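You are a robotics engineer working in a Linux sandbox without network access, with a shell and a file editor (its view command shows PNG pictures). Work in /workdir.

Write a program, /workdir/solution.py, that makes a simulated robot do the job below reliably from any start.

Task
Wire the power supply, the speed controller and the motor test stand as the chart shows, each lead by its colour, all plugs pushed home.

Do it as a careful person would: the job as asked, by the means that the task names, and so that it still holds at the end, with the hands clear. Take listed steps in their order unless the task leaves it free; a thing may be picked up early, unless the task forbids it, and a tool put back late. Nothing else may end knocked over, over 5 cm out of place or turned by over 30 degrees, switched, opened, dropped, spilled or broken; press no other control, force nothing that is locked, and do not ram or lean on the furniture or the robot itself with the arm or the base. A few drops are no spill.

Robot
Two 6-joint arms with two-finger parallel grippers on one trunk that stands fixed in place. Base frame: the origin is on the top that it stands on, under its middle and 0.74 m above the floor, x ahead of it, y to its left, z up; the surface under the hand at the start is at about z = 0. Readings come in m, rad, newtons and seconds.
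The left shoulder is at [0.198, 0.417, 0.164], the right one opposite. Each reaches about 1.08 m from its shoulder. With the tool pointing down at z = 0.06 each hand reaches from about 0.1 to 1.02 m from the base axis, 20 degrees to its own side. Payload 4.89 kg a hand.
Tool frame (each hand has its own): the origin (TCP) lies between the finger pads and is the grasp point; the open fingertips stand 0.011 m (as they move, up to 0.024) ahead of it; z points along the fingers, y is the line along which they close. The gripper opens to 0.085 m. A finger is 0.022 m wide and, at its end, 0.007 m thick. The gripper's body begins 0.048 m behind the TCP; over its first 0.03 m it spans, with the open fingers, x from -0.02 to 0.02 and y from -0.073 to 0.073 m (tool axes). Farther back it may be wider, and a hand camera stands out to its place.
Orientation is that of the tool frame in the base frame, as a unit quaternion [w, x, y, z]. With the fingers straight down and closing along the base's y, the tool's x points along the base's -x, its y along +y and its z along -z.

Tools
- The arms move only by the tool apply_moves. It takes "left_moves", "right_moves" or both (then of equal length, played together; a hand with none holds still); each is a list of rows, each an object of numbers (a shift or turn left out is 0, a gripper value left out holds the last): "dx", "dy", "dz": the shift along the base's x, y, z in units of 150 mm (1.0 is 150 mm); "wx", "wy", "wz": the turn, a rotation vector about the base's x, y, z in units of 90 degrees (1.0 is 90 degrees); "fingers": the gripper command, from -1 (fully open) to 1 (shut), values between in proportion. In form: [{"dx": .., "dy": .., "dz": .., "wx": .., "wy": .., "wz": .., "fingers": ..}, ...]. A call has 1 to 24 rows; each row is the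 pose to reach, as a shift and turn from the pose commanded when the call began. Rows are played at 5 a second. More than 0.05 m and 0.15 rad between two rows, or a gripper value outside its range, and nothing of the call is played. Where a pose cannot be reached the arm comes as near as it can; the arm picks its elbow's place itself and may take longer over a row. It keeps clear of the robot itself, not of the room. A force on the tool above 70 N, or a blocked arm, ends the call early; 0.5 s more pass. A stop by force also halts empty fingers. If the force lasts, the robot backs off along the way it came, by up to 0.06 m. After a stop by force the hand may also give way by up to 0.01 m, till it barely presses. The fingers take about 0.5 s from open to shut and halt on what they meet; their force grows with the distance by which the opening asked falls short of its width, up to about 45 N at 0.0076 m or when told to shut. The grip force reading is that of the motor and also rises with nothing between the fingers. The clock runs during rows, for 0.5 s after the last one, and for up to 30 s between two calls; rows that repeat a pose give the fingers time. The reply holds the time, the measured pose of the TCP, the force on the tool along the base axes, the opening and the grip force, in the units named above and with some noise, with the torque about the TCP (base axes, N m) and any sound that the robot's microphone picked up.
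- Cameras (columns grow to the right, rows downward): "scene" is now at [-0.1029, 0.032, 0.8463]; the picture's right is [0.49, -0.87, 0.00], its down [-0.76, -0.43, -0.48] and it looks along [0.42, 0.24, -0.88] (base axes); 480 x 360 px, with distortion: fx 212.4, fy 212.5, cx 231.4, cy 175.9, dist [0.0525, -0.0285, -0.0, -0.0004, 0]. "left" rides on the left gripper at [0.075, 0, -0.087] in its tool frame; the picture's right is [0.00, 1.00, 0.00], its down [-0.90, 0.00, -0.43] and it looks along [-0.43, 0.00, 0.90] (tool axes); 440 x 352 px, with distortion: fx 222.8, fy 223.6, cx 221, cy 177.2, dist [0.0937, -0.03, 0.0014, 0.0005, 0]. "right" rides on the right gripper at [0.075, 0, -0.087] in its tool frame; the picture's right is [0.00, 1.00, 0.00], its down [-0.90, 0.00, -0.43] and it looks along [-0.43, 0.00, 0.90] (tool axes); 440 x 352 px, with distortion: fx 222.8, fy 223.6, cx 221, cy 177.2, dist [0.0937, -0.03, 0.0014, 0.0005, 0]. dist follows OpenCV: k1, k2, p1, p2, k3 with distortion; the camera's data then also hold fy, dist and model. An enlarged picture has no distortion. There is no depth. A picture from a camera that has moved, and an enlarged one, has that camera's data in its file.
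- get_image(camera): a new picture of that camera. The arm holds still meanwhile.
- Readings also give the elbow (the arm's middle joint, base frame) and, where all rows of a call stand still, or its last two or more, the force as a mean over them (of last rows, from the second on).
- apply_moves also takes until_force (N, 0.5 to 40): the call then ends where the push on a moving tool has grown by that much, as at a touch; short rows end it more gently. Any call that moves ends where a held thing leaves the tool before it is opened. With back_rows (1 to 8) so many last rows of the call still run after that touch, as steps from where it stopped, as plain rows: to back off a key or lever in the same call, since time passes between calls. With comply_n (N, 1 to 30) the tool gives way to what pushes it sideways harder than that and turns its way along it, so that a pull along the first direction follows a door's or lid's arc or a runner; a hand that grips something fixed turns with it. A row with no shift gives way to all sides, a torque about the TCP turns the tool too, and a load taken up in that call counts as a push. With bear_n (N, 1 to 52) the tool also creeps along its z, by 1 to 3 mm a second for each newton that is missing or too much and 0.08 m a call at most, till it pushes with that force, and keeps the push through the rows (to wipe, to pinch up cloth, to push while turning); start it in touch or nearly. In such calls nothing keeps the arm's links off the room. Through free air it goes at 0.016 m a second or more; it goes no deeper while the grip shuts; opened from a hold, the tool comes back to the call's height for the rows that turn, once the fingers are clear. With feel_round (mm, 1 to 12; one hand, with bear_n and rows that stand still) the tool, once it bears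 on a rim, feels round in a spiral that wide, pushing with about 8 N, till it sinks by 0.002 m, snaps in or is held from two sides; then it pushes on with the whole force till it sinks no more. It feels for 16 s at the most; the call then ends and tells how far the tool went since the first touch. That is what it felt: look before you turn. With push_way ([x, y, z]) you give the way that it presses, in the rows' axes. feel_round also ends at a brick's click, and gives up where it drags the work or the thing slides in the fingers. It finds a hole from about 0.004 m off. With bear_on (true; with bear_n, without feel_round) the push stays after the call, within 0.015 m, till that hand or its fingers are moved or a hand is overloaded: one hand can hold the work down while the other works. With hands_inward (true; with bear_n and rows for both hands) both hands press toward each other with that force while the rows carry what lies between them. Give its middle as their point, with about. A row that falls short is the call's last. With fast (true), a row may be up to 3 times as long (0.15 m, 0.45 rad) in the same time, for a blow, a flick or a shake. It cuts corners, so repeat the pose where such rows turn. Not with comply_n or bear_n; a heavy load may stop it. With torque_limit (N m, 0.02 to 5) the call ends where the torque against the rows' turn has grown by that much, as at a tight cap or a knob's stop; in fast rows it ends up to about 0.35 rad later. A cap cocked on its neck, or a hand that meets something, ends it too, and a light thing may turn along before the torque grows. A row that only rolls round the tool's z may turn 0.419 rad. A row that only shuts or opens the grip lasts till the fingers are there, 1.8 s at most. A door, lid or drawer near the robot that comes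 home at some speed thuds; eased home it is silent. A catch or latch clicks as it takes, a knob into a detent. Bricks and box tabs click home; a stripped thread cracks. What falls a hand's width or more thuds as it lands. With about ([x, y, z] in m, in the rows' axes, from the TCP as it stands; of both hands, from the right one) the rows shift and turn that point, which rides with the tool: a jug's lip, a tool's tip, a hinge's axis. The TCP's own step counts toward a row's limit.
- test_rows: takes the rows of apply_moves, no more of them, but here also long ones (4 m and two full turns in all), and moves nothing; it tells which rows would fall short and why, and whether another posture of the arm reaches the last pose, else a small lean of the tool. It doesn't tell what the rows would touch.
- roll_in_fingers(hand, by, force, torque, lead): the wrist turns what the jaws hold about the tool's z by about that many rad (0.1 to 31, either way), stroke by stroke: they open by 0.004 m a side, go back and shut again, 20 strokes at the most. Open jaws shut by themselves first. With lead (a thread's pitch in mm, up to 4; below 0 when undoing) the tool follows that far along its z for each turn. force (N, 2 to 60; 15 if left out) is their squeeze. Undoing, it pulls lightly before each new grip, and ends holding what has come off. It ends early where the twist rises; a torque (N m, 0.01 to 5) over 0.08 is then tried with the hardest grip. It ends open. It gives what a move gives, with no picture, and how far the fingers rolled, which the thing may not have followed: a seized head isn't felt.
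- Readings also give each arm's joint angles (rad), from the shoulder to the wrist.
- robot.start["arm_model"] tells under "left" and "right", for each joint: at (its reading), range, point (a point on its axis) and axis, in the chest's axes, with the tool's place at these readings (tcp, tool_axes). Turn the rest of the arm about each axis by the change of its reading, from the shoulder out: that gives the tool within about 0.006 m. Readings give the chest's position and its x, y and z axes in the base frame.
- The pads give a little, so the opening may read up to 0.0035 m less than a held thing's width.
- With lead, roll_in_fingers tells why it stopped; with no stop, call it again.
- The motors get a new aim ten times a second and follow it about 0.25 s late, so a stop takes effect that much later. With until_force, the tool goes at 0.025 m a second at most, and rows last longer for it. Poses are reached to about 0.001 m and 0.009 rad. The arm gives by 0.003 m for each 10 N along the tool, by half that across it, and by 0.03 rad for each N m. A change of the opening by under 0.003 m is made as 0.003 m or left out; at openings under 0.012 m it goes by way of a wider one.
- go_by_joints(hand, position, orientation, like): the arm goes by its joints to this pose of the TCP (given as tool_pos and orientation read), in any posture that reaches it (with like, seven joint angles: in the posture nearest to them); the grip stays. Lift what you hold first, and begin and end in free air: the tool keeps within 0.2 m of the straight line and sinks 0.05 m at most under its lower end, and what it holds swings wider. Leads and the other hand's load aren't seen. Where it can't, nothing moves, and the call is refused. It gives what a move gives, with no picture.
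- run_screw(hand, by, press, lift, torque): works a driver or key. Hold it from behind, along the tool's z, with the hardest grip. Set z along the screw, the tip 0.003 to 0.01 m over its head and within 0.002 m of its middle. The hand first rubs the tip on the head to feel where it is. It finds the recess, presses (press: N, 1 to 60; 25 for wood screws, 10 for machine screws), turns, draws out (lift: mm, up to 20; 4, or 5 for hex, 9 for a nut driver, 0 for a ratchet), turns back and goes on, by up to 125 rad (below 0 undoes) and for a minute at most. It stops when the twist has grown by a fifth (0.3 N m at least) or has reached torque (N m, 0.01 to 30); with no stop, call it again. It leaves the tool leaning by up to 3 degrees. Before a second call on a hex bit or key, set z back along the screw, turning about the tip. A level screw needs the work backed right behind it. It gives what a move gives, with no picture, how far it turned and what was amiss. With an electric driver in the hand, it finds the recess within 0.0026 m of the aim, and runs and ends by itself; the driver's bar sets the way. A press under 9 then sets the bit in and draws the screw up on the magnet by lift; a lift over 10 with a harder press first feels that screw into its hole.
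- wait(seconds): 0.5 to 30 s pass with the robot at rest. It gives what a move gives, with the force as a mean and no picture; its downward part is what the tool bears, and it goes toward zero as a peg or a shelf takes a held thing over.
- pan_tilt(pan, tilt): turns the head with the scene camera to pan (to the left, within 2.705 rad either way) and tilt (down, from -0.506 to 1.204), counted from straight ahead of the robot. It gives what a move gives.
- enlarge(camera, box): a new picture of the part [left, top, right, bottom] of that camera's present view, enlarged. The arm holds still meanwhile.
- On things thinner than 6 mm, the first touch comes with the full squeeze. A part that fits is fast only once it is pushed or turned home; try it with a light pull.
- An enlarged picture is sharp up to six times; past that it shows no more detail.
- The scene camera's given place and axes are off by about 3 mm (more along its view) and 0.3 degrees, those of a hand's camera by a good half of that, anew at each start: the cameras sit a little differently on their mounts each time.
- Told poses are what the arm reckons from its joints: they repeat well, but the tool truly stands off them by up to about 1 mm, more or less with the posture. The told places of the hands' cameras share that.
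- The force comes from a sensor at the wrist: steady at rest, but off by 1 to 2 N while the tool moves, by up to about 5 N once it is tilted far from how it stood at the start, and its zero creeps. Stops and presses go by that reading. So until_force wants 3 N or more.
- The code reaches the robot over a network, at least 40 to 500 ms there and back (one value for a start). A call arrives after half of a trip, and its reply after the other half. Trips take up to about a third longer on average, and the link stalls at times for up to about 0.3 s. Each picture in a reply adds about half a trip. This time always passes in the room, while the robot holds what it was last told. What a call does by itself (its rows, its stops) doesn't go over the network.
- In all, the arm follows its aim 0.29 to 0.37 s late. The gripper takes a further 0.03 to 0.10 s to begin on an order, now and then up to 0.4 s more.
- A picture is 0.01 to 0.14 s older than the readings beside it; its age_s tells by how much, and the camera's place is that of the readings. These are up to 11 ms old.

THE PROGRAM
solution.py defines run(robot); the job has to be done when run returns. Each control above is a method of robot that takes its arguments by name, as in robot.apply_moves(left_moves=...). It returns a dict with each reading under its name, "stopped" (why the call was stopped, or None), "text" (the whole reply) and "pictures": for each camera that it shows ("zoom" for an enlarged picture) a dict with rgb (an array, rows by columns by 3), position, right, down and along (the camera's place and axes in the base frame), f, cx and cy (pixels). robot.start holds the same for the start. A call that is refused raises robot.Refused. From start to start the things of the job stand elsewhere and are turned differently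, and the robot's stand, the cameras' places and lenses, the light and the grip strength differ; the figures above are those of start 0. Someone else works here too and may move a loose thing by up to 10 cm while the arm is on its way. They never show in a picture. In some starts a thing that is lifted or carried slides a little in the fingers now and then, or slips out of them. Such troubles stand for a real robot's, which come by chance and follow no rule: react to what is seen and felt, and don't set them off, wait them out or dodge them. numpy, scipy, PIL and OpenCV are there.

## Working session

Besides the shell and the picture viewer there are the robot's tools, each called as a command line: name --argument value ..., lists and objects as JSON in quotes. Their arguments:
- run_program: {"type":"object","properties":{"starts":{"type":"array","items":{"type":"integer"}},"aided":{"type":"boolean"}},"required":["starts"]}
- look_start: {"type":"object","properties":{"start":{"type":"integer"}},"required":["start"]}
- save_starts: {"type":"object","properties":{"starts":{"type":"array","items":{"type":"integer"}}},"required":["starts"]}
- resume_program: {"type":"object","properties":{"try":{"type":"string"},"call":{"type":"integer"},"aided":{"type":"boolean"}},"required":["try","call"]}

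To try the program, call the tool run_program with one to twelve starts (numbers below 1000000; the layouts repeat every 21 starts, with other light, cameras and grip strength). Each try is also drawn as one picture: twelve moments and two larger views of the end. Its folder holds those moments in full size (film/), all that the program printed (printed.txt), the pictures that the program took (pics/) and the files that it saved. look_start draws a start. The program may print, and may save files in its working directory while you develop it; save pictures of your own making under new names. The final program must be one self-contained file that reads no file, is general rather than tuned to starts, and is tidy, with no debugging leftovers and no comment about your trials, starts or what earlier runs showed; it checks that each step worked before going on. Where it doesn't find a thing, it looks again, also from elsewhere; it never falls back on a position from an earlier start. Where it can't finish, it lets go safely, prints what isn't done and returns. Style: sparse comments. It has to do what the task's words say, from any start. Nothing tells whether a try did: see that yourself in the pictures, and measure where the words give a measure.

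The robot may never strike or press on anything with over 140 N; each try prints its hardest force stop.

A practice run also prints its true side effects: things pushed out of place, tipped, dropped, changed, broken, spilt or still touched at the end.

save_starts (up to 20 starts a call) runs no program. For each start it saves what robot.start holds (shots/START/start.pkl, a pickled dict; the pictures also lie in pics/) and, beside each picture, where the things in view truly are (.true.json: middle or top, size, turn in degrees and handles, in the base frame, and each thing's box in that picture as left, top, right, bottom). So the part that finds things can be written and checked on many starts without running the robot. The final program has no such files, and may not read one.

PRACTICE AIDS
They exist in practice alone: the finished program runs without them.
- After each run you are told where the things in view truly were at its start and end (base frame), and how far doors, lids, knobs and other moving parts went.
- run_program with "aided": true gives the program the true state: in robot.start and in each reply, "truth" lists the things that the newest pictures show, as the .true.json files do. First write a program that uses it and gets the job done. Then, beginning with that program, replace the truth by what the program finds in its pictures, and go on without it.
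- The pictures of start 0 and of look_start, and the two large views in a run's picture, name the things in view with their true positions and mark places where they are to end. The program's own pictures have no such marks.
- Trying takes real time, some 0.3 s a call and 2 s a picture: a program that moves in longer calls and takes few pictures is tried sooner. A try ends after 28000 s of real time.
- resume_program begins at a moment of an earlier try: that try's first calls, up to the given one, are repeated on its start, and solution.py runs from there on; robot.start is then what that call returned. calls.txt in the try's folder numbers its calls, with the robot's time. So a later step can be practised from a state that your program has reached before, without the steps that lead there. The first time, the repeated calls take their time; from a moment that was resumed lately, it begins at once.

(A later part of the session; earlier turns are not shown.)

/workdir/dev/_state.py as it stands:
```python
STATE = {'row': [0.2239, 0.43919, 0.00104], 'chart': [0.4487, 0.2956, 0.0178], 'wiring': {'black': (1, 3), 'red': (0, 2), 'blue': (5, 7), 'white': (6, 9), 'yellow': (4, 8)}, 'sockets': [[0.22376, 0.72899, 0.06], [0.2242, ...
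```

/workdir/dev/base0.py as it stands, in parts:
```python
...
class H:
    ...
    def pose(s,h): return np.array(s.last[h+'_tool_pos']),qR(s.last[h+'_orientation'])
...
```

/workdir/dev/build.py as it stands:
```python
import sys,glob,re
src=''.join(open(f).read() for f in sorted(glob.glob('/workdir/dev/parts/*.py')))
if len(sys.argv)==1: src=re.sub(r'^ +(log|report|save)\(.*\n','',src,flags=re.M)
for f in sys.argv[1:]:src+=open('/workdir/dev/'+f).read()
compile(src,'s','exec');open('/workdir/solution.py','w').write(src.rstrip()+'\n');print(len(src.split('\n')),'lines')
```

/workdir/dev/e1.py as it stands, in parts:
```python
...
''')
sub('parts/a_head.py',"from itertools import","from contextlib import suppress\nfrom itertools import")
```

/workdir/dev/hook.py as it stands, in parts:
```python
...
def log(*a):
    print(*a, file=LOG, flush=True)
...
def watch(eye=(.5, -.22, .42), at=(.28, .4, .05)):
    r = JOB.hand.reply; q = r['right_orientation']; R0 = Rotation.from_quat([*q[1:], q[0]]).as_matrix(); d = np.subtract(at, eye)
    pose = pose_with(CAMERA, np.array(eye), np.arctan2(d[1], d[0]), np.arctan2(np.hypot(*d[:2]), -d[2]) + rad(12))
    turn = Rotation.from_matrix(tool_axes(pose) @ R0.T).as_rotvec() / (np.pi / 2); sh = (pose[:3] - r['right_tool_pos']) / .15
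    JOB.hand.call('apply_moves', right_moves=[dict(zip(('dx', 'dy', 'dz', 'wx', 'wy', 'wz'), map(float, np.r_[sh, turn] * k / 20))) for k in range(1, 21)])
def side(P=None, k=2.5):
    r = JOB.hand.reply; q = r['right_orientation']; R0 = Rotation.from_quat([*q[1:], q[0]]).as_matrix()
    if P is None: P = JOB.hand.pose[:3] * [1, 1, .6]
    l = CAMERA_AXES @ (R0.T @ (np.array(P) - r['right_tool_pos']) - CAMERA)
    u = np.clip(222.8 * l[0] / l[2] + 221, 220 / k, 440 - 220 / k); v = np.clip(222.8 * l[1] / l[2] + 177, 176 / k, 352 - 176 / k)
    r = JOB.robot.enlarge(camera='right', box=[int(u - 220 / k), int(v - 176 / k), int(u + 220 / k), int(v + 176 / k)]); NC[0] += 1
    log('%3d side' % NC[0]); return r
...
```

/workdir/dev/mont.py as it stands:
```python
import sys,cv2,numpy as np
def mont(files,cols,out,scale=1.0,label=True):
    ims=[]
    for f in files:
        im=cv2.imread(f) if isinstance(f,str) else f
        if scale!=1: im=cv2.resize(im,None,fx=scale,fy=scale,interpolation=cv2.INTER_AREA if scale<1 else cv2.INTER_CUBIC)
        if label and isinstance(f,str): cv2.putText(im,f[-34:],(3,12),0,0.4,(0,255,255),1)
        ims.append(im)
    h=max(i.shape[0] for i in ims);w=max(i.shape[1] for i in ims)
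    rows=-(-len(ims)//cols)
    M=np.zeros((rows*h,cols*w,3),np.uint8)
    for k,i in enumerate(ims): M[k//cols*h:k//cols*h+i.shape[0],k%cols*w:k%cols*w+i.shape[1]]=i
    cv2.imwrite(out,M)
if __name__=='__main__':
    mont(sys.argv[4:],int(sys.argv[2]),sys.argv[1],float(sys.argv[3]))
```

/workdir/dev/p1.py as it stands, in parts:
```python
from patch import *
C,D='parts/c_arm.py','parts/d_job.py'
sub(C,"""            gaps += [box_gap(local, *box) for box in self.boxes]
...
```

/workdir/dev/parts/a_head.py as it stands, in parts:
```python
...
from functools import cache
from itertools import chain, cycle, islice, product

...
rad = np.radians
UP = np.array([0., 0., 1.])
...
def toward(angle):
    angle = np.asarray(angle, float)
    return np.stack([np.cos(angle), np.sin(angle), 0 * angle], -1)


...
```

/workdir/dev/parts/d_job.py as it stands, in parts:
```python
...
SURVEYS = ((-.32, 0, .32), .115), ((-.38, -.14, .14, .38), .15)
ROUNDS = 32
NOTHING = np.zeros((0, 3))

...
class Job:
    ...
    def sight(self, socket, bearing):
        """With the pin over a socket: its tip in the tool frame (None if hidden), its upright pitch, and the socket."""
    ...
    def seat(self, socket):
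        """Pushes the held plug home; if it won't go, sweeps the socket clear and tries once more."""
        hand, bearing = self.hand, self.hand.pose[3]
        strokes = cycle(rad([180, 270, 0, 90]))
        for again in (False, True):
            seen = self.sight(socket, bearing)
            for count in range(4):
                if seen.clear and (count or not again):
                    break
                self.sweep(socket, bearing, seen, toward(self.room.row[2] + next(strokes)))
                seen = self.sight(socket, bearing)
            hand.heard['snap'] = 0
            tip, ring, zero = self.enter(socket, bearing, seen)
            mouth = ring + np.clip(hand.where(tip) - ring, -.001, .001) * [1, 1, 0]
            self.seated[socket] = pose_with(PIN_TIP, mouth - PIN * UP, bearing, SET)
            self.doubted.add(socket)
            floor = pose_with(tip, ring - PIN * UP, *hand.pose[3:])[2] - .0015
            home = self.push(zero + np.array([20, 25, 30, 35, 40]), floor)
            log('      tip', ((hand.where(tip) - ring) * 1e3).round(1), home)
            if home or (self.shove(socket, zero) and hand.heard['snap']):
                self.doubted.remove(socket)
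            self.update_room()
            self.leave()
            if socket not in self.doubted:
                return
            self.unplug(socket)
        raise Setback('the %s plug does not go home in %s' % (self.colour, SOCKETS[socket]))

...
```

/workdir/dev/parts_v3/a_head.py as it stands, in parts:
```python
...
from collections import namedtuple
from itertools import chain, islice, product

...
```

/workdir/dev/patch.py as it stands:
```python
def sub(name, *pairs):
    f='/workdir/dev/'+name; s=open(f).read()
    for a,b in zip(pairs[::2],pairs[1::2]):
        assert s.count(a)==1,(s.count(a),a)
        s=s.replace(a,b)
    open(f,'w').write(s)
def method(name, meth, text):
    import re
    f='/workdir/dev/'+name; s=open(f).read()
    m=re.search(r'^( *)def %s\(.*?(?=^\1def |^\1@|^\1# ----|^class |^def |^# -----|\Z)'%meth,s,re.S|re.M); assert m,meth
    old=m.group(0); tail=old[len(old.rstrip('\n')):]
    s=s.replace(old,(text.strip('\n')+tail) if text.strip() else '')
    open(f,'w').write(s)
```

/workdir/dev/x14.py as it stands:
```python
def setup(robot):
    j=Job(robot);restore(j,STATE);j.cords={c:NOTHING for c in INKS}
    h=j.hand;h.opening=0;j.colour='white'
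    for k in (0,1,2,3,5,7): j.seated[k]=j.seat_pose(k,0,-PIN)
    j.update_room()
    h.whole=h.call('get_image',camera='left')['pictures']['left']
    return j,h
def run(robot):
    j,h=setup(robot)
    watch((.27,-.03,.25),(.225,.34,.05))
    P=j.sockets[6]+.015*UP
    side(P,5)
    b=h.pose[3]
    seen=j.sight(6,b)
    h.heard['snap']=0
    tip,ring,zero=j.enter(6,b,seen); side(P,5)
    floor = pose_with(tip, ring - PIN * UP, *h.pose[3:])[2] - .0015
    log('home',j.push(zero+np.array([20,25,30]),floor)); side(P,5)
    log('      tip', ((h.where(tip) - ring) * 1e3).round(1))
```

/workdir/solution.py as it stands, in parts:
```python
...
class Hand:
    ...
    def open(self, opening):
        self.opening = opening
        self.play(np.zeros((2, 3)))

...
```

```bash
cd /workdir/dev; cp final_v10.py ../solution.py; cat > last.py <<'EOF'
import glob,sys
from mont import mont
d=sorted(glob.glob('/workdir/runs/*'))[-1]; print(d); print(''.join(l[:230].rstrip()+'\n' for l in open(d+'/log.txt')))
z=sorted(glob.glob(d+'/pics/*_zoom.png'),key=lambda f:int(f.split('/')[-1].split('_')[0]))
mont(z[-int(sys.argv[1]):],int(sys.argv[2]),'/workdir/dev/m1.png',float(sys.argv[3]))
EOF
python3 last.py 4 4 .95
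```

```text
/workdir/runs/046_start140
  1 run get_image 1s
  2 run mv0 12s t793.1 p[0.2432 0.3354 0.094 ] 350/-45 j6 2.98 F[-0.6  0.   2.4] T[ 0.   -0.32  0.08] w0.0120 g33
  3 sight<run enlarge 1s
      held [-2.7 -0.1  2.5  0.4] 0.86 ring [0.2 1.2 0.4] 0.71
SWEEP C [1. 0. 0.] [0.054 0.    0.   ]
  4 sweep<run mv21 43s t804.0 p[0.2436 0.3356 0.0942] 350/-45 j6 2.97 F[-0.2 -0.1  2.5] T[ 0.03 -0.3   0.05] w0.0120 g33
  5 side
  6 sight<run enlarge 1s
      held [-2.6  0.1  1.  -1.1] 0.86 ring [0.2 0.9 0.4] 0.71
  7 enter<run mv5 11s t807.9 p[0.2429 0.337  0.0815] 350/-45 j6 2.97 F[-0.4 -0.2  2.7] T[ 0.04 -0.33  0.05] w0.0120 g33
  8 enter<run mv5 10s t809.9 p[0.2432 0.337  0.0773] 350/-45 j6 2.97 F[-0.3  0.2  2.5] T[-0.01 -0.3   0.09] w0.0120 g33
      tip [-0.4  0.5 -0.9] depth 0.0
  9 enter<run mv5 9s t811.9 p[0.2436 0.3369 0.0732] 350/-45 j6 2.97 F[-0.4 -0.4  6.9] T[ 0.05 -0.18  0.03] w0.0120 g33
      tip [-0.1  0.4 -4.9] depth 0.0
 10 push<run mv5 11s t814.0 p[0.2436 0.3368 0.0671] 350/-45 j6 2.97 F[-2.   0.1 15.4] T[ 0.02 -0.03  0.13] w0.0120 g33
 11 push<run mv5 11s t816.1 p[0.2436 0.3367 0.0649] 350/-46 j6 2.98 F[-3.2  0.1 23.8] T[0.03 0.14 0.13] w0.0120 g33
 12 push<run mv5 13s t818.1 p[0.2438 0.3369 0.0621] 350/-46 j6 2.98 F[-3.9  0.4 30.3] T[0.02 0.08 0.13] w0.0116 g33
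home False
 13 side
      tip [ -0.5   0.7 -15.8]
```

View /workdir/dev/m1.png

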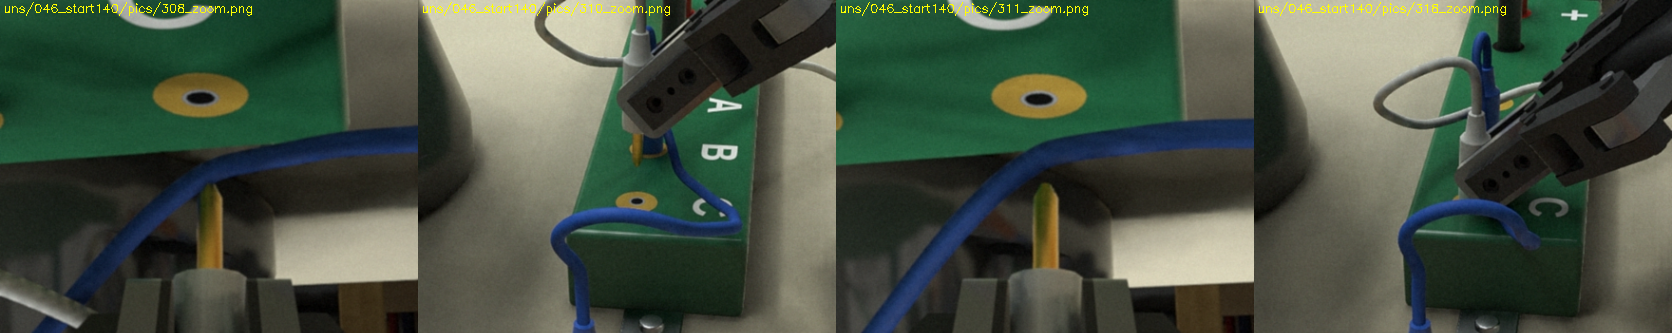

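```bash
cd /workdir/dev; cat > /tmp/p.py <<'EOF'
import sys; sys.path.insert(0,'/workdir/dev')
from patch import sub
sub('parts/a_head.py','chain, cycle, islice','chain, islice')
sub('parts/d_job.py',
'''        """Pushes the held plug home; if it won't go, sweeps the socket clear and tries once more."""
        hand, bearing = self.hand, self.hand.pose[3]
        strokes = cycle(rad([180, 270, 0, 90]))
        for again in (False, True):
            seen = self.sight(socket, bearing)
            for count in range(4):
''','''        """Pushes the held plug home; if it won't go, sweeps the socket clear another way and tries again."""
        hand, bearing = self.hand, self.hand.pose[3]
        for again, strokes in enumerate(STROKES):
            seen = self.sight(socket, bearing)
            for count, stroke in enumerate(strokes):
''',
"toward(self.room.row[2] + next(strokes))","toward(self.room.row[2] + stroke)",
"ROUNDS = 32\n","STROKES = rad([(180, 270, 0, 90), (180, 270, 0, 90), (0, 90, 180, 270)])\nROUNDS = 32\n")
EOF
python3 /tmp/p.py; grep -n cycle parts/*.py; python3 - <<'EOF'
s=open('/workdir/dev/x14.py').read()
s=s[:s.index('def run')]+'''
def run(robot):
    j,h=setup(robot)
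    watch((.27,-.03,.25),(.225,.34,.05))
    P=j.sockets[6]+.015*UP
    _sh=j.shove
    def shove(*a):
        side(P,5); r=_sh(*a); side(P,5); return r
    j.shove=shove
    try: j.seat(6)
    except Setback as e: log('SETBACK',e)
    side(P,5)
'''
open('/workdir/dev/x16.py','w').write(s)
EOF
python3 build.py hook.py _state.py x16.py
```

```text
1513 lines
```

resume_program --try "042_start140" --call 257

```text
start 140: the program ran to its end; ended at 834 s after 22 calls; force stops 0; side effects: none; picture: runs/047_start140/film.png
truly, at the start (base frame, m): red test lead middle [0.358, 0.18, 0.003]; red banana plug middle [0.365, 0.354, 0.006], turned -1.0 degrees; red banana plug middle [0.35, 0.006, 0.006], turned 1.0 degrees; black test lead middle [0.305, 0.676, 0.003]; black banana plug middle [0.283, 0.848, 0.006], turned 9.0 degrees; yellow test lead middle [0.308, 0.18, 0.003]; yellow banana plug middle [0.313, 0.354, 0.006], turned -1.0 degrees; yellow banana plug middle [0.301, 0.006, 0.006], turned 174.0 degrees; blue test lead middle [0.415, 0.456, 0.003]; blue banana plug middle [0.442, 0.628, 0.006], turned -7.0 degrees; blue banana plug middle [0.388, 0.285, 0.006], turned -7.0 degrees; white test lead middle [0.381, 0.609, 0.003]; white banana plug middle [0.396, 0.782, 0.006], turned -3.0 degrees; wiring chart middle [0.547, 0.298, 0.133], turned -89.0 degrees; retract box middle [0.255, 1.005, 0.016], turned -90.0 degrees; wheel box middle [0.295, 1.12, 0.015], turned -90.0 degrees
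truly, at the end (base frame, m): red test lead middle [0.209, 0.629, 0.086]; red banana plug middle [0.225, 0.54, 0.046], turned -173.0 degrees; red banana plug middle [0.225, 0.73, 0.07], turned -172.0 degrees; black test lead middle [0.193, 0.6, 0.084]; black banana plug middle [0.225, 0.495, 0.046], turned -9.0 degrees; black banana plug middle [0.225, 0.68, 0.07], turned 8.0 degrees; yellow test lead middle [0.308, 0.18, 0.003]; yellow banana plug middle [0.313, 0.354, 0.006], turned -1.0 degrees; blue test lead middle [0.238, 0.286, 0.075]; blue banana plug middle [0.225, 0.385, 0.046], turned 171.0 degrees; blue banana plug middle [0.225, 0.21, 0.046], turned 11.0 degrees; white test lead middle [0.261, 0.397, 0.053]; white banana plug middle [0.352, 0.522, 0.006], turned -29.0 degrees; white banana plug middle [0.225, 0.34, 0.046], turned -1.0 degrees; wiring chart middle [0.547, 0.298, 0.133], turned -89.0 degrees; blue club t-shirt middle [0.339, -0.353, 0.024], its own corners (two of the hem, then the upper outer ends) [[0.271, -0.364, 0.001], [0.296, -0.362, 0.002], [0.372, -0.399, 0.001], [0.264, -0.244, 0.001]], the middle of its top edge [0.385, -0.304, 0.002], 21% lying open
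```

```bash
cd /workdir/dev; cp final_v10.py ../solution.py; python3 last.py 12 4 .95
```

```text
/workdir/runs/047_start140
  1 run get_image 2s
  2 run mv0 13s t793.2 p[0.2433 0.3355 0.094 ] 350/-45 j6 2.98 F[-0.5  0.2  2.3] T[-0.02 -0.31  0.1 ] w0.0120 g33
  3 sight<seat enlarge 1s
      held [-2.6  0.   2.  -0.4] 0.86 ring [0.3 1.4 0.4] 0.71
  4 enter<seat mv5 9s t796.8 p[0.2438 0.3375 0.081 ] 350/-45 j6 2.97 F[-0.2 -0.4  2. ] T[ 0.04 -0.26  0.06] w0.0120 g33
  5 enter<seat mv5 8s t798.8 p[0.2439 0.3374 0.0768] 350/-45 j6 2.97 F[-0.2 -0.3  2.6] T[ 0.02 -0.29  0.07] w0.0120 g33
      tip [-0.2  0.3 -1.3] depth 0.0
  6 enter<seat mv5 8s t800.8 p[0.2437 0.3371 0.0732] 350/-45 j6 2.97 F[-1.  -0.7  5.6] T[-0.03 -0.19  0.12] w0.0120 g33
      tip [-0.6 -0.  -4.8] depth 0.0
  7 push<seat mv5 9s t802.8 p[0.2436 0.3367 0.0673] 350/-45 j6 2.98 F[-3.  -1.  16.7] T[ 0.06 -0.02  0.06] w0.0120 g33
  8 push<seat mv5 9s t804.9 p[0.2437 0.3368 0.0647] 350/-46 j6 2.98 F[-3.7 -0.8 23.6] T[0.09 0.14 0.04] w0.0116 g33
  9 push<seat mv5 12s t807.0 p[0.244  0.3368 0.0632] 350/-46 j6 2.98 F[-5.3 -0.4 33.2] T[0.01 0.16 0.07] w0.0116 g33
 10 push<seat mv5 12s t809.0 p[0.2441 0.3368 0.0627] 350/-46 j6 2.98 F[-5.7 -0.4 38.3] T[0.01 0.24 0.07] w0.0116 g33
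 11 push<seat mv5 11s t811.0 p[0.2442 0.3368 0.0623] 350/-46 j6 2.98 F[-6.1  0.  41.7] T[-0.03  0.29  0.1 ] w0.0116 g33
      tip [ -0.8  -0.2 -15.4] False
 12 side
 13 shove<seat mv2 17s t814.4 p[0.244  0.3369 0.063 ] 350/-46 j6 2.97 F[0.1 0.3 2.3] T[-0.03 -0.23  0.14] w0.0176 g0
 14 shove<seat mv3 7s t816.0 p[0.2438 0.3368 0.0678] 350/-45 j6 2.97 F[0.  0.  2.3] T[-0.01 -0.25  0.08] w0.0176 g0
 15 shove<seat mv10 13s t819.0 p[0.2327 0.3393 0.0891] 350/-20 j6 2.83 F[0.  0.1 1.5] T[ 0.02 -0.08  0.04] w0.0176 g0
 16 shove<seat mv5 11s t821.8 p[0.2326 0.3397 0.0905] 350/-20 j6 2.82 F[ 1.1 -1.6  4.5] T[-0.05 -0.1   0.04] w0.0076 g30
 17 push<shove mv5 11s t823.8 p[0.2337 0.3389 0.0854] 350/-20 j6 2.83 F[-2.7 -1.1 26.7] T[0.08 0.06 0.04] w0.0076 g29  heard: snap
 18 push<shove mv5 10s t825.9 p[0.2339 0.3389 0.0853] 350/-21 j6 2.83 F[-5.4 -1.2 37.7] T[0.07 0.25 0.05] w0.0076 g29
      shoved 0.2 True
 19 side
 20 leave<seat mv2 12s t828.5 p[0.234  0.3388 0.0852] 350/-21 j6 2.84 F[-0.6 -0.5  2. ] T[ 0.07 -0.17  0.01] w0.0236 g0
 21 leave<seat mv6 12s t833.3 p[0.2637 0.3337 0.1591] 350/-20 j6 2.86 F[-0.5 -0.4  1.5] T[ 0.07 -0.14 -0.02] w0.0236 g0
 22 side
```

View /workdir/dev/m1.png

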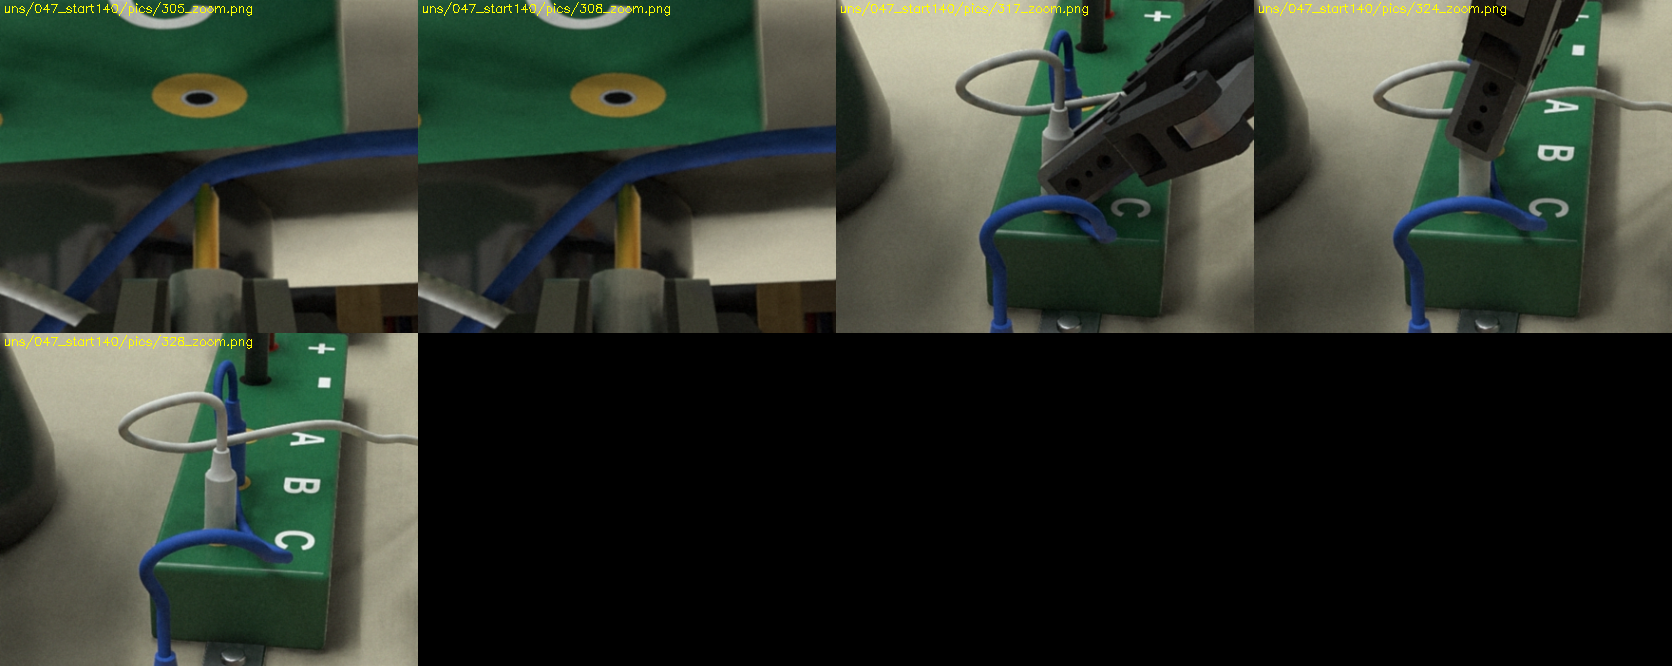

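```bash
cd /workdir/dev; python3 - <<'EOF'
s=open('/workdir/dev/x14.py').read()
s=s[:s.index('def run')]+'''
def run(robot):
    j,h=setup(robot)
    watch((.27,-.03,.25),(.225,.34,.05))
    P=j.sockets[6]+.015*UP
    _sh=j.shove; _pu=j.push; n=[0]
    def push(f,floor):
        return _pu(f[:1]-6,floor) if n[0]<2 else _pu(f,floor)
    def shove(*a):
        n[0]+=1; side(P,5)
        if n[0]<3: return False
        r=_sh(*a); side(P,5); return r
    j.shove=shove; j.push=push
    try: j.seat(6)
    except Setback as e: log('SETBACK',e)
    side(P,5)
'''
open('/workdir/dev/x16.py','w').write(s)
EOF
python3 build.py hook.py _state.py x16.py
```

```text
1517 lines
```

resume_program --try "042_start140" --call 257

```text
start 140: the program ran to its end; ended at 909 s after 50 calls; force stops 0; side effects: none; picture: runs/048_start140/film.png
truly, at the start (base frame, m): red test lead middle [0.358, 0.18, 0.003]; red banana plug middle [0.365, 0.354, 0.006], turned -1.0 degrees; red banana plug middle [0.35, 0.006, 0.006], turned 1.0 degrees; black test lead middle [0.305, 0.676, 0.003]; black banana plug middle [0.283, 0.848, 0.006], turned 9.0 degrees; yellow test lead middle [0.308, 0.18, 0.003]; yellow banana plug middle [0.313, 0.354, 0.006], turned -1.0 degrees; yellow banana plug middle [0.301, 0.006, 0.006], turned 174.0 degrees; blue test lead middle [0.415, 0.456, 0.003]; blue banana plug middle [0.442, 0.628, 0.006], turned -7.0 degrees; blue banana plug middle [0.388, 0.285, 0.006], turned -7.0 degrees; white test lead middle [0.381, 0.609, 0.003]; white banana plug middle [0.396, 0.782, 0.006], turned -3.0 degrees; wiring chart middle [0.547, 0.298, 0.133], turned -89.0 degrees; retract box middle [0.255, 1.005, 0.016], turned -90.0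 degrees; wheel box middle [0.295, 1.12, 0.015], turned -90.0 degrees
truly, at the end (base frame, m): red test lead middle [0.209, 0.629, 0.086]; red banana plug middle [0.225, 0.54, 0.046], turned -173.0 degrees; red banana plug middle [0.225, 0.73, 0.07], turned -172.0 degrees; black test lead middle [0.193, 0.6, 0.084]; black banana plug middle [0.225, 0.495, 0.046], turned -9.0 degrees; black banana plug middle [0.225, 0.68, 0.07], turned 8.0 degrees; yellow test lead middle [0.308, 0.18, 0.003]; yellow banana plug middle [0.313, 0.354, 0.006], turned -1.0 degrees; blue test lead middle [0.242, 0.282, 0.079]; blue banana plug middle [0.225, 0.385, 0.046], turned 172.0 degrees; blue banana plug middle [0.225, 0.21, 0.046], turned 11.0 degrees; white test lead middle [0.259, 0.396, 0.068]; white banana plug middle [0.356, 0.508, 0.008], turned -47.0 degrees; white banana plug middle [0.225, 0.34, 0.046], turned -1.0 degrees; wiring chart middle [0.547, 0.298, 0.133], turned -89.0 degrees; blue club t-shirt middle [0.339, -0.353, 0.024], its own corners (two of the hem, then the upper outer ends) [[0.271, -0.364, 0.001], [0.296, -0.362, 0.002], [0.372, -0.399, 0.001], [0.264, -0.244, 0.001]], the middle of its top edge [0.385, -0.304, 0.002], 21% lying open
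```

```bash
cd /workdir/dev; cp final_v10.py ../solution.py; python3 last.py 10 5 .75
```

```text
/workdir/runs/048_start140
  1 run get_image 1s
  2 run mv0 9s t793.2 p[0.2433 0.3355 0.094 ] 350/-45 j6 2.98 F[-0.5  0.2  2.3] T[-0.02 -0.31  0.1 ] w0.0120 g33
  3 sight<seat enlarge 1s
      held [-2.6  0.   2.  -0.4] 0.86 ring [0.3 1.4 0.4] 0.71
  4 enter<seat mv5 7s t796.6 p[0.2438 0.3374 0.0814] 350/-45 j6 2.97 F[-0.3 -0.3  2.4] T[ 0.02 -0.31  0.07] w0.0120 g33
  5 enter<seat mv5 6s t798.6 p[0.2439 0.3372 0.0768] 350/-45 j6 2.97 F[-0.1  0.   2.3] T[ 0.01 -0.25  0.1 ] w0.0120 g33
      tip [-0.2  0.1 -1.3] depth 0.0
  6 enter<seat mv5 7s t800.6 p[0.2437 0.337  0.0729] 350/-45 j6 2.97 F[-0.7 -0.5  6.4] T[-0.03 -0.16  0.12] w0.0120 g33
      tip [-0.6 -0.1 -5.1] depth 0.0
  7 push<seat mv5 9s t802.7 p[0.2436 0.3368 0.0683] 350/-45 j6 2.97 F[-2.  -0.6 10.1] T[ 0.01 -0.19  0.06] w0.0120 g33
      tip [-0.7 -0.2 -9.7] False
  8 side
  9 leave<seat mv2 3s t805.3 p[0.2437 0.3368 0.0682] 350/-45 j6 2.97 F[-0.3 -0.2  3.2] T[ 0.02 -0.34  0.05] w0.0236 g0
 10 leave<seat mv6 7s t810.1 p[0.3065 0.3262 0.1303] 350/-45 j6 3.00 F[-0.2 -0.1  1.9] T[ 0.02 -0.21  0.06] w0.0236 g0
 11 unplug<seat mv2 2s t811.6 p[0.292  0.3276 0.1145] 350/-45 j6 3.00 F[ 0.  -0.6  2.5] T[ 0.06 -0.26  0.02] w0.0236 g0
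 12 unplug<seat mv9 8s t814.4 p[0.2432 0.3372 0.0648] 350/-45 j6 2.97 F[ 0.5 -0.2  2.4] T[ 0.01 -0.25  0.09] w0.0236 g0
 13 unplug<seat mv5 12s t816.8 p[0.2433 0.3372 0.0649] 350/-45 j6 2.97 F[0.  0.3 2.5] T[ 0.   -0.26  0.1 ] w0.0120 g32
 14 unplug<seat mv10 10s t819.8 p[0.243  0.337  0.0947] 350/-45 j6 2.97 F[ 0.  -0.5  2.3] T[ 0.03 -0.26  0.  ] w0.0120 g32
 15 sight<seat enlarge 1s
      held [-6.1  0.   1.   1.9] 0.83 ring [0.1 0.7 0.4] 0.71
SWEEP C [-1.    -0.001  0.   ] [-0.054  -0.0001  0.    ]
 16 sweep<seat mv21 30s t830.5 p[0.2436 0.336  0.0943] 350/-45 j6 2.97 F[-0.5 -0.3  2.4] T[ 0.03 -0.34  0.04] w0.0120 g32
 17 sight<seat enlarge 1s
      held [-6.  -0.2  1.   1.9] 0.84 ring [0.2 1.  0.5] 0.71
 18 enter<seat mv5 10s t834.0 p[0.2435 0.3372 0.078 ] 350/-45 j6 2.97 F[-0.3 -0.2  2.4] T[ 0.04 -0.29  0.08] w0.0120 g32
 19 enter<seat mv5 8s t836.1 p[0.2434 0.3373 0.0737] 350/-45 j6 2.97 F[-0.6  0.3  2.4] T[-0.02 -0.29  0.1 ] w0.0120 g32
      tip [-0.1  0.1 -1.3] depth 0.0
 20 enter<seat mv5 9s t838.0 p[0.243  0.3371 0.0698] 350/-45 j6 2.97 F[-1.2 -0.6  7. ] T[ 0.03 -0.16  0.07] w0.0120 g32
      tip [-0.6  0.  -5.2] depth 0.0
 21 push<seat mv5 8s t840.0 p[0.243  0.337  0.0652] 350/-45 j6 2.97 F[-0.8 -0.2  7.6] T[ 0.01 -0.24  0.08] w0.0120 g33
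      tip [-0.7 -0.1 -9.8] False
 22 side
 23 leave<seat mv2 8s t842.5 p[0.243  0.337  0.0651] 350/-45 j6 2.98 F[-0.6 -0.4  2.8] T[ 0.03 -0.33  0.05] w0.0236 g0
 24 leave<seat mv6 8s t847.4 p[0.3058 0.326  0.1275] 350/-45 j6 3.00 F[-0.6 -0.7  2. ] T[ 0.08 -0.27  0.01] w0.0236 g0
 25 unplug<seat mv2 1s t848.9 p[0.2917 0.3279 0.1153] 350/-45 j6 3.00 F[-0.4 -0.3  2.8] T[ 0.03 -0.33  0.05] w0.0236 g0
 26 unplug<seat mv9 6s t851.7 p[0.2441 0.3369 0.0653] 350/-45 j6 2.97 F[ 2.9 -0.3  3.3] T[ 0.07 -0.18  0.04] w0.0236 g0
 27 unplug<seat mv5 12s t854.2 p[0.2434 0.3372 0.065 ] 350/-45 j6 2.97 F[-0.1 -0.1  2.2] T[ 0.03 -0.22  0.06] w0.0116 g32
 28 unplug<seat mv10 14s t857.2 p[0.2429 0.337  0.0948] 350/-45 j6 2.97 F[0.1 0.  2.3] T[ 0.01 -0.25  0.07] w0.0116 g33
 29 sight<seat enlarge 1s
      held [-6.1 -0.4 -2.5  1.1] 0.83 ring [0.2 1.  0.5] 0.71
SWEEP C [1.    0.001 0.   ] [0.054  0.0001 0.    ]
 30 sweep<seat mv21 41s t868.0 p[0.2431 0.3351 0.0943] 349/-45 j6 2.98 F[-0.3 -0.5  2.4] T[ 0.07 -0.29  0.02] w0.0116 g33
 31 sight<seat enlarge 1s
      held [-5.9 -0.5 -3.   1.1] 0.86 ring [0.2 1.2 0.5] 0.71
 32 enter<seat mv5 8s t871.5 p[0.2431 0.3368 0.0773] 350/-45 j6 2.97 F[ 0.  -0.2  2.2] T[ 0.03 -0.21  0.07] w0.0116 g33
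 33 enter<seat mv5 8s t873.5 p[0.2432 0.3371 0.0732] 350/-45 j6 2.97 F[-0.1  0.1  2.5] T[ 0.   -0.24  0.09] w0.0116 g33
      tip [ 0.3  0.1 -1.5] depth 0.0
 34 enter<seat mv5 8s t875.5 p[0.2432 0.3369 0.0698] 350/-46 j6 2.97 F[-0.3  0.1  6.3] T[ 0.01 -0.13  0.11] w0.0116 g33
      tip [ 0.  -0.1 -4.8] depth 0.0
 35 push<seat mv5 9s t877.5 p[0.2438 0.3369 0.0636] 350/-46 j6 2.98 F[-1.1  0.  13.6] T[0.04 0.01 0.12] w0.0116 g33
 36 push<seat mv5 12s t879.6 p[0.244  0.337  0.0605] 350/-46 j6 2.98 F[-1.1 -2.6 21.4] T[ 0.09 -0.06  0.1 ] w0.0116 g33
 37 push<seat mv5 11s t881.6 p[0.2441 0.3369 0.0604] 350/-46 j6 2.98 F[-4.2 -0.2 31.2] T[ 0.13 -0.01  0.13] w0.0116 g33
 38 push<seat mv5 8s t883.6 p[0.2441 0.337  0.0603] 350/-46 j6 2.98 F[-3.2 -2.7 35.4] T[0.1  0.   0.12] w0.0116 g33
 39 push<seat mv5 8s t885.6 p[0.2442 0.337  0.0603] 350/-47 j6 2.98 F[-4.1 -2.6 42.5] T[0.11 0.1  0.14] w0.0116 g32
      tip [  0.5   0.1 -14.1] False
 40 side
 41 shove<seat mv2 9s t888.6 p[0.2442 0.3369 0.0605] 350/-47 j6 2.98 F[-0.3 -0.2  3.4] T[ 0.02 -0.35  0.08] w0.0176 g0
 42 shove<seat mv3 9s t890.2 p[0.2434 0.3371 0.0662] 350/-46 j6 2.97 F[ 0.  -0.2  2.2] T[ 0.   -0.24  0.08] w0.0176 g0
 43 shove<seat mv10 13s t893.2 p[0.2331 0.339  0.0885] 350/-20 j6 2.83 F[ 0.1 -0.1  1.4] T[ 0.04 -0.06  0.  ] w0.0176 g0
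 44 shove<seat mv5 12s t895.8 p[0.2332 0.3389 0.0885] 350/-20 j6 2.83 F[ 0.  -0.2  1.3] T[ 0.05 -0.09  0.  ] w0.0076 g32
 45 push<shove mv5 10s t897.9 p[0.2341 0.3386 0.0856] 350/-20 j6 2.84 F[-2.5 -1.3 31. ] T[0.06 0.24 0.03] w0.0076 g32  heard: snap
 46 push<shove mv5 12s t899.9 p[0.2343 0.3385 0.0853] 350/-21 j6 2.84 F[-4.5 -0.8 37.7] T[0.06 0.32 0.04] w0.0076 g33
      shoved 0.1 True
 47 side
 48 leave<seat mv2 12s t902.9 p[0.2344 0.3384 0.0852] 350/-21 j6 2.84 F[ 0.3 -0.3  1.7] T[ 0.05 -0.05  0.02] w0.0244 g0
 49 leave<seat mv6 12s t907.8 p[0.2642 0.3328 0.1588] 350/-20 j6 2.87 F[ 0.2 -0.3  1.6] T[ 0.05 -0.04  0.  ] w0.0244 g0
 50 side
```

View /workdir/dev/m1.png

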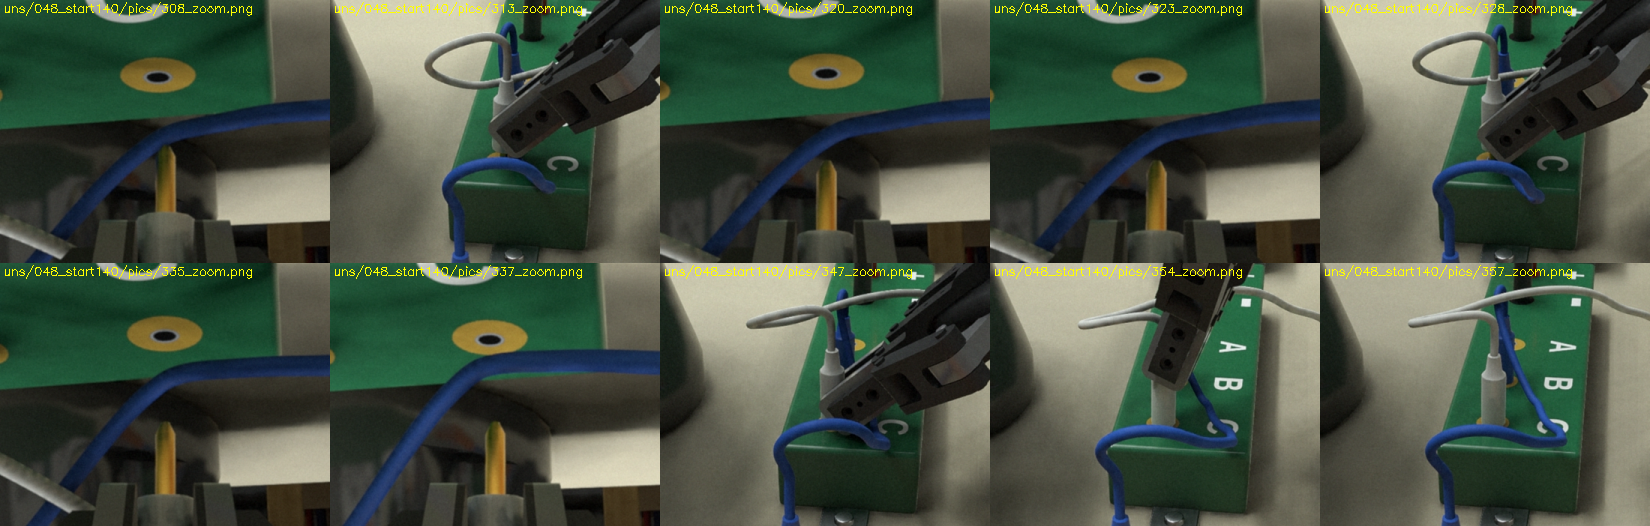

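```bash
cd /workdir/dev; python3 - <<'EOF'
import sys; sys.path.insert(0,'/workdir/dev')
from patch import sub
sub('parts/d_job.py',"STROKES = rad(","# For each attempt at a socket, the ways in which the pin sweeps cords off it.\nSTROKES = rad(")
EOF
python3 build.py; diff final_v10.py ../solution.py; cp ../solution.py final_v11.py; rm -rf parts_v11; cp -r parts parts_v11
```

```text
1396 lines
10c10
< from itertools import chain, cycle, islice, product
---
> from itertools import chain, islice, product
643a644,645
> # For each attempt at a socket, the ways in which the pin sweeps cords off it.
> STROKES = rad([(180, 270, 0, 90), (180, 270, 0, 90), (0, 90, 180, 270)])
1167c1169
<         """Pushes the held plug home; if it won't go, sweeps the socket clear and tries once more."""
---
>         """Pushes the held plug home; if it won't go, sweeps the socket clear another way and tries again."""
1169,1170c1171
<         strokes = cycle(rad([180, 270, 0, 90]))
<         for again in (False, True):
---
>         for again, strokes in enumerate(STROKES):
1172c1173
<             for count in range(4):
---
>             for count, stroke in enumerate(strokes):
1175c1176
<                 self.sweep(socket, bearing, seen, toward(self.room.row[2] + next(strokes)))
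---
>                 self.sweep(socket, bearing, seen, toward(self.room.row[2] + stroke))
```

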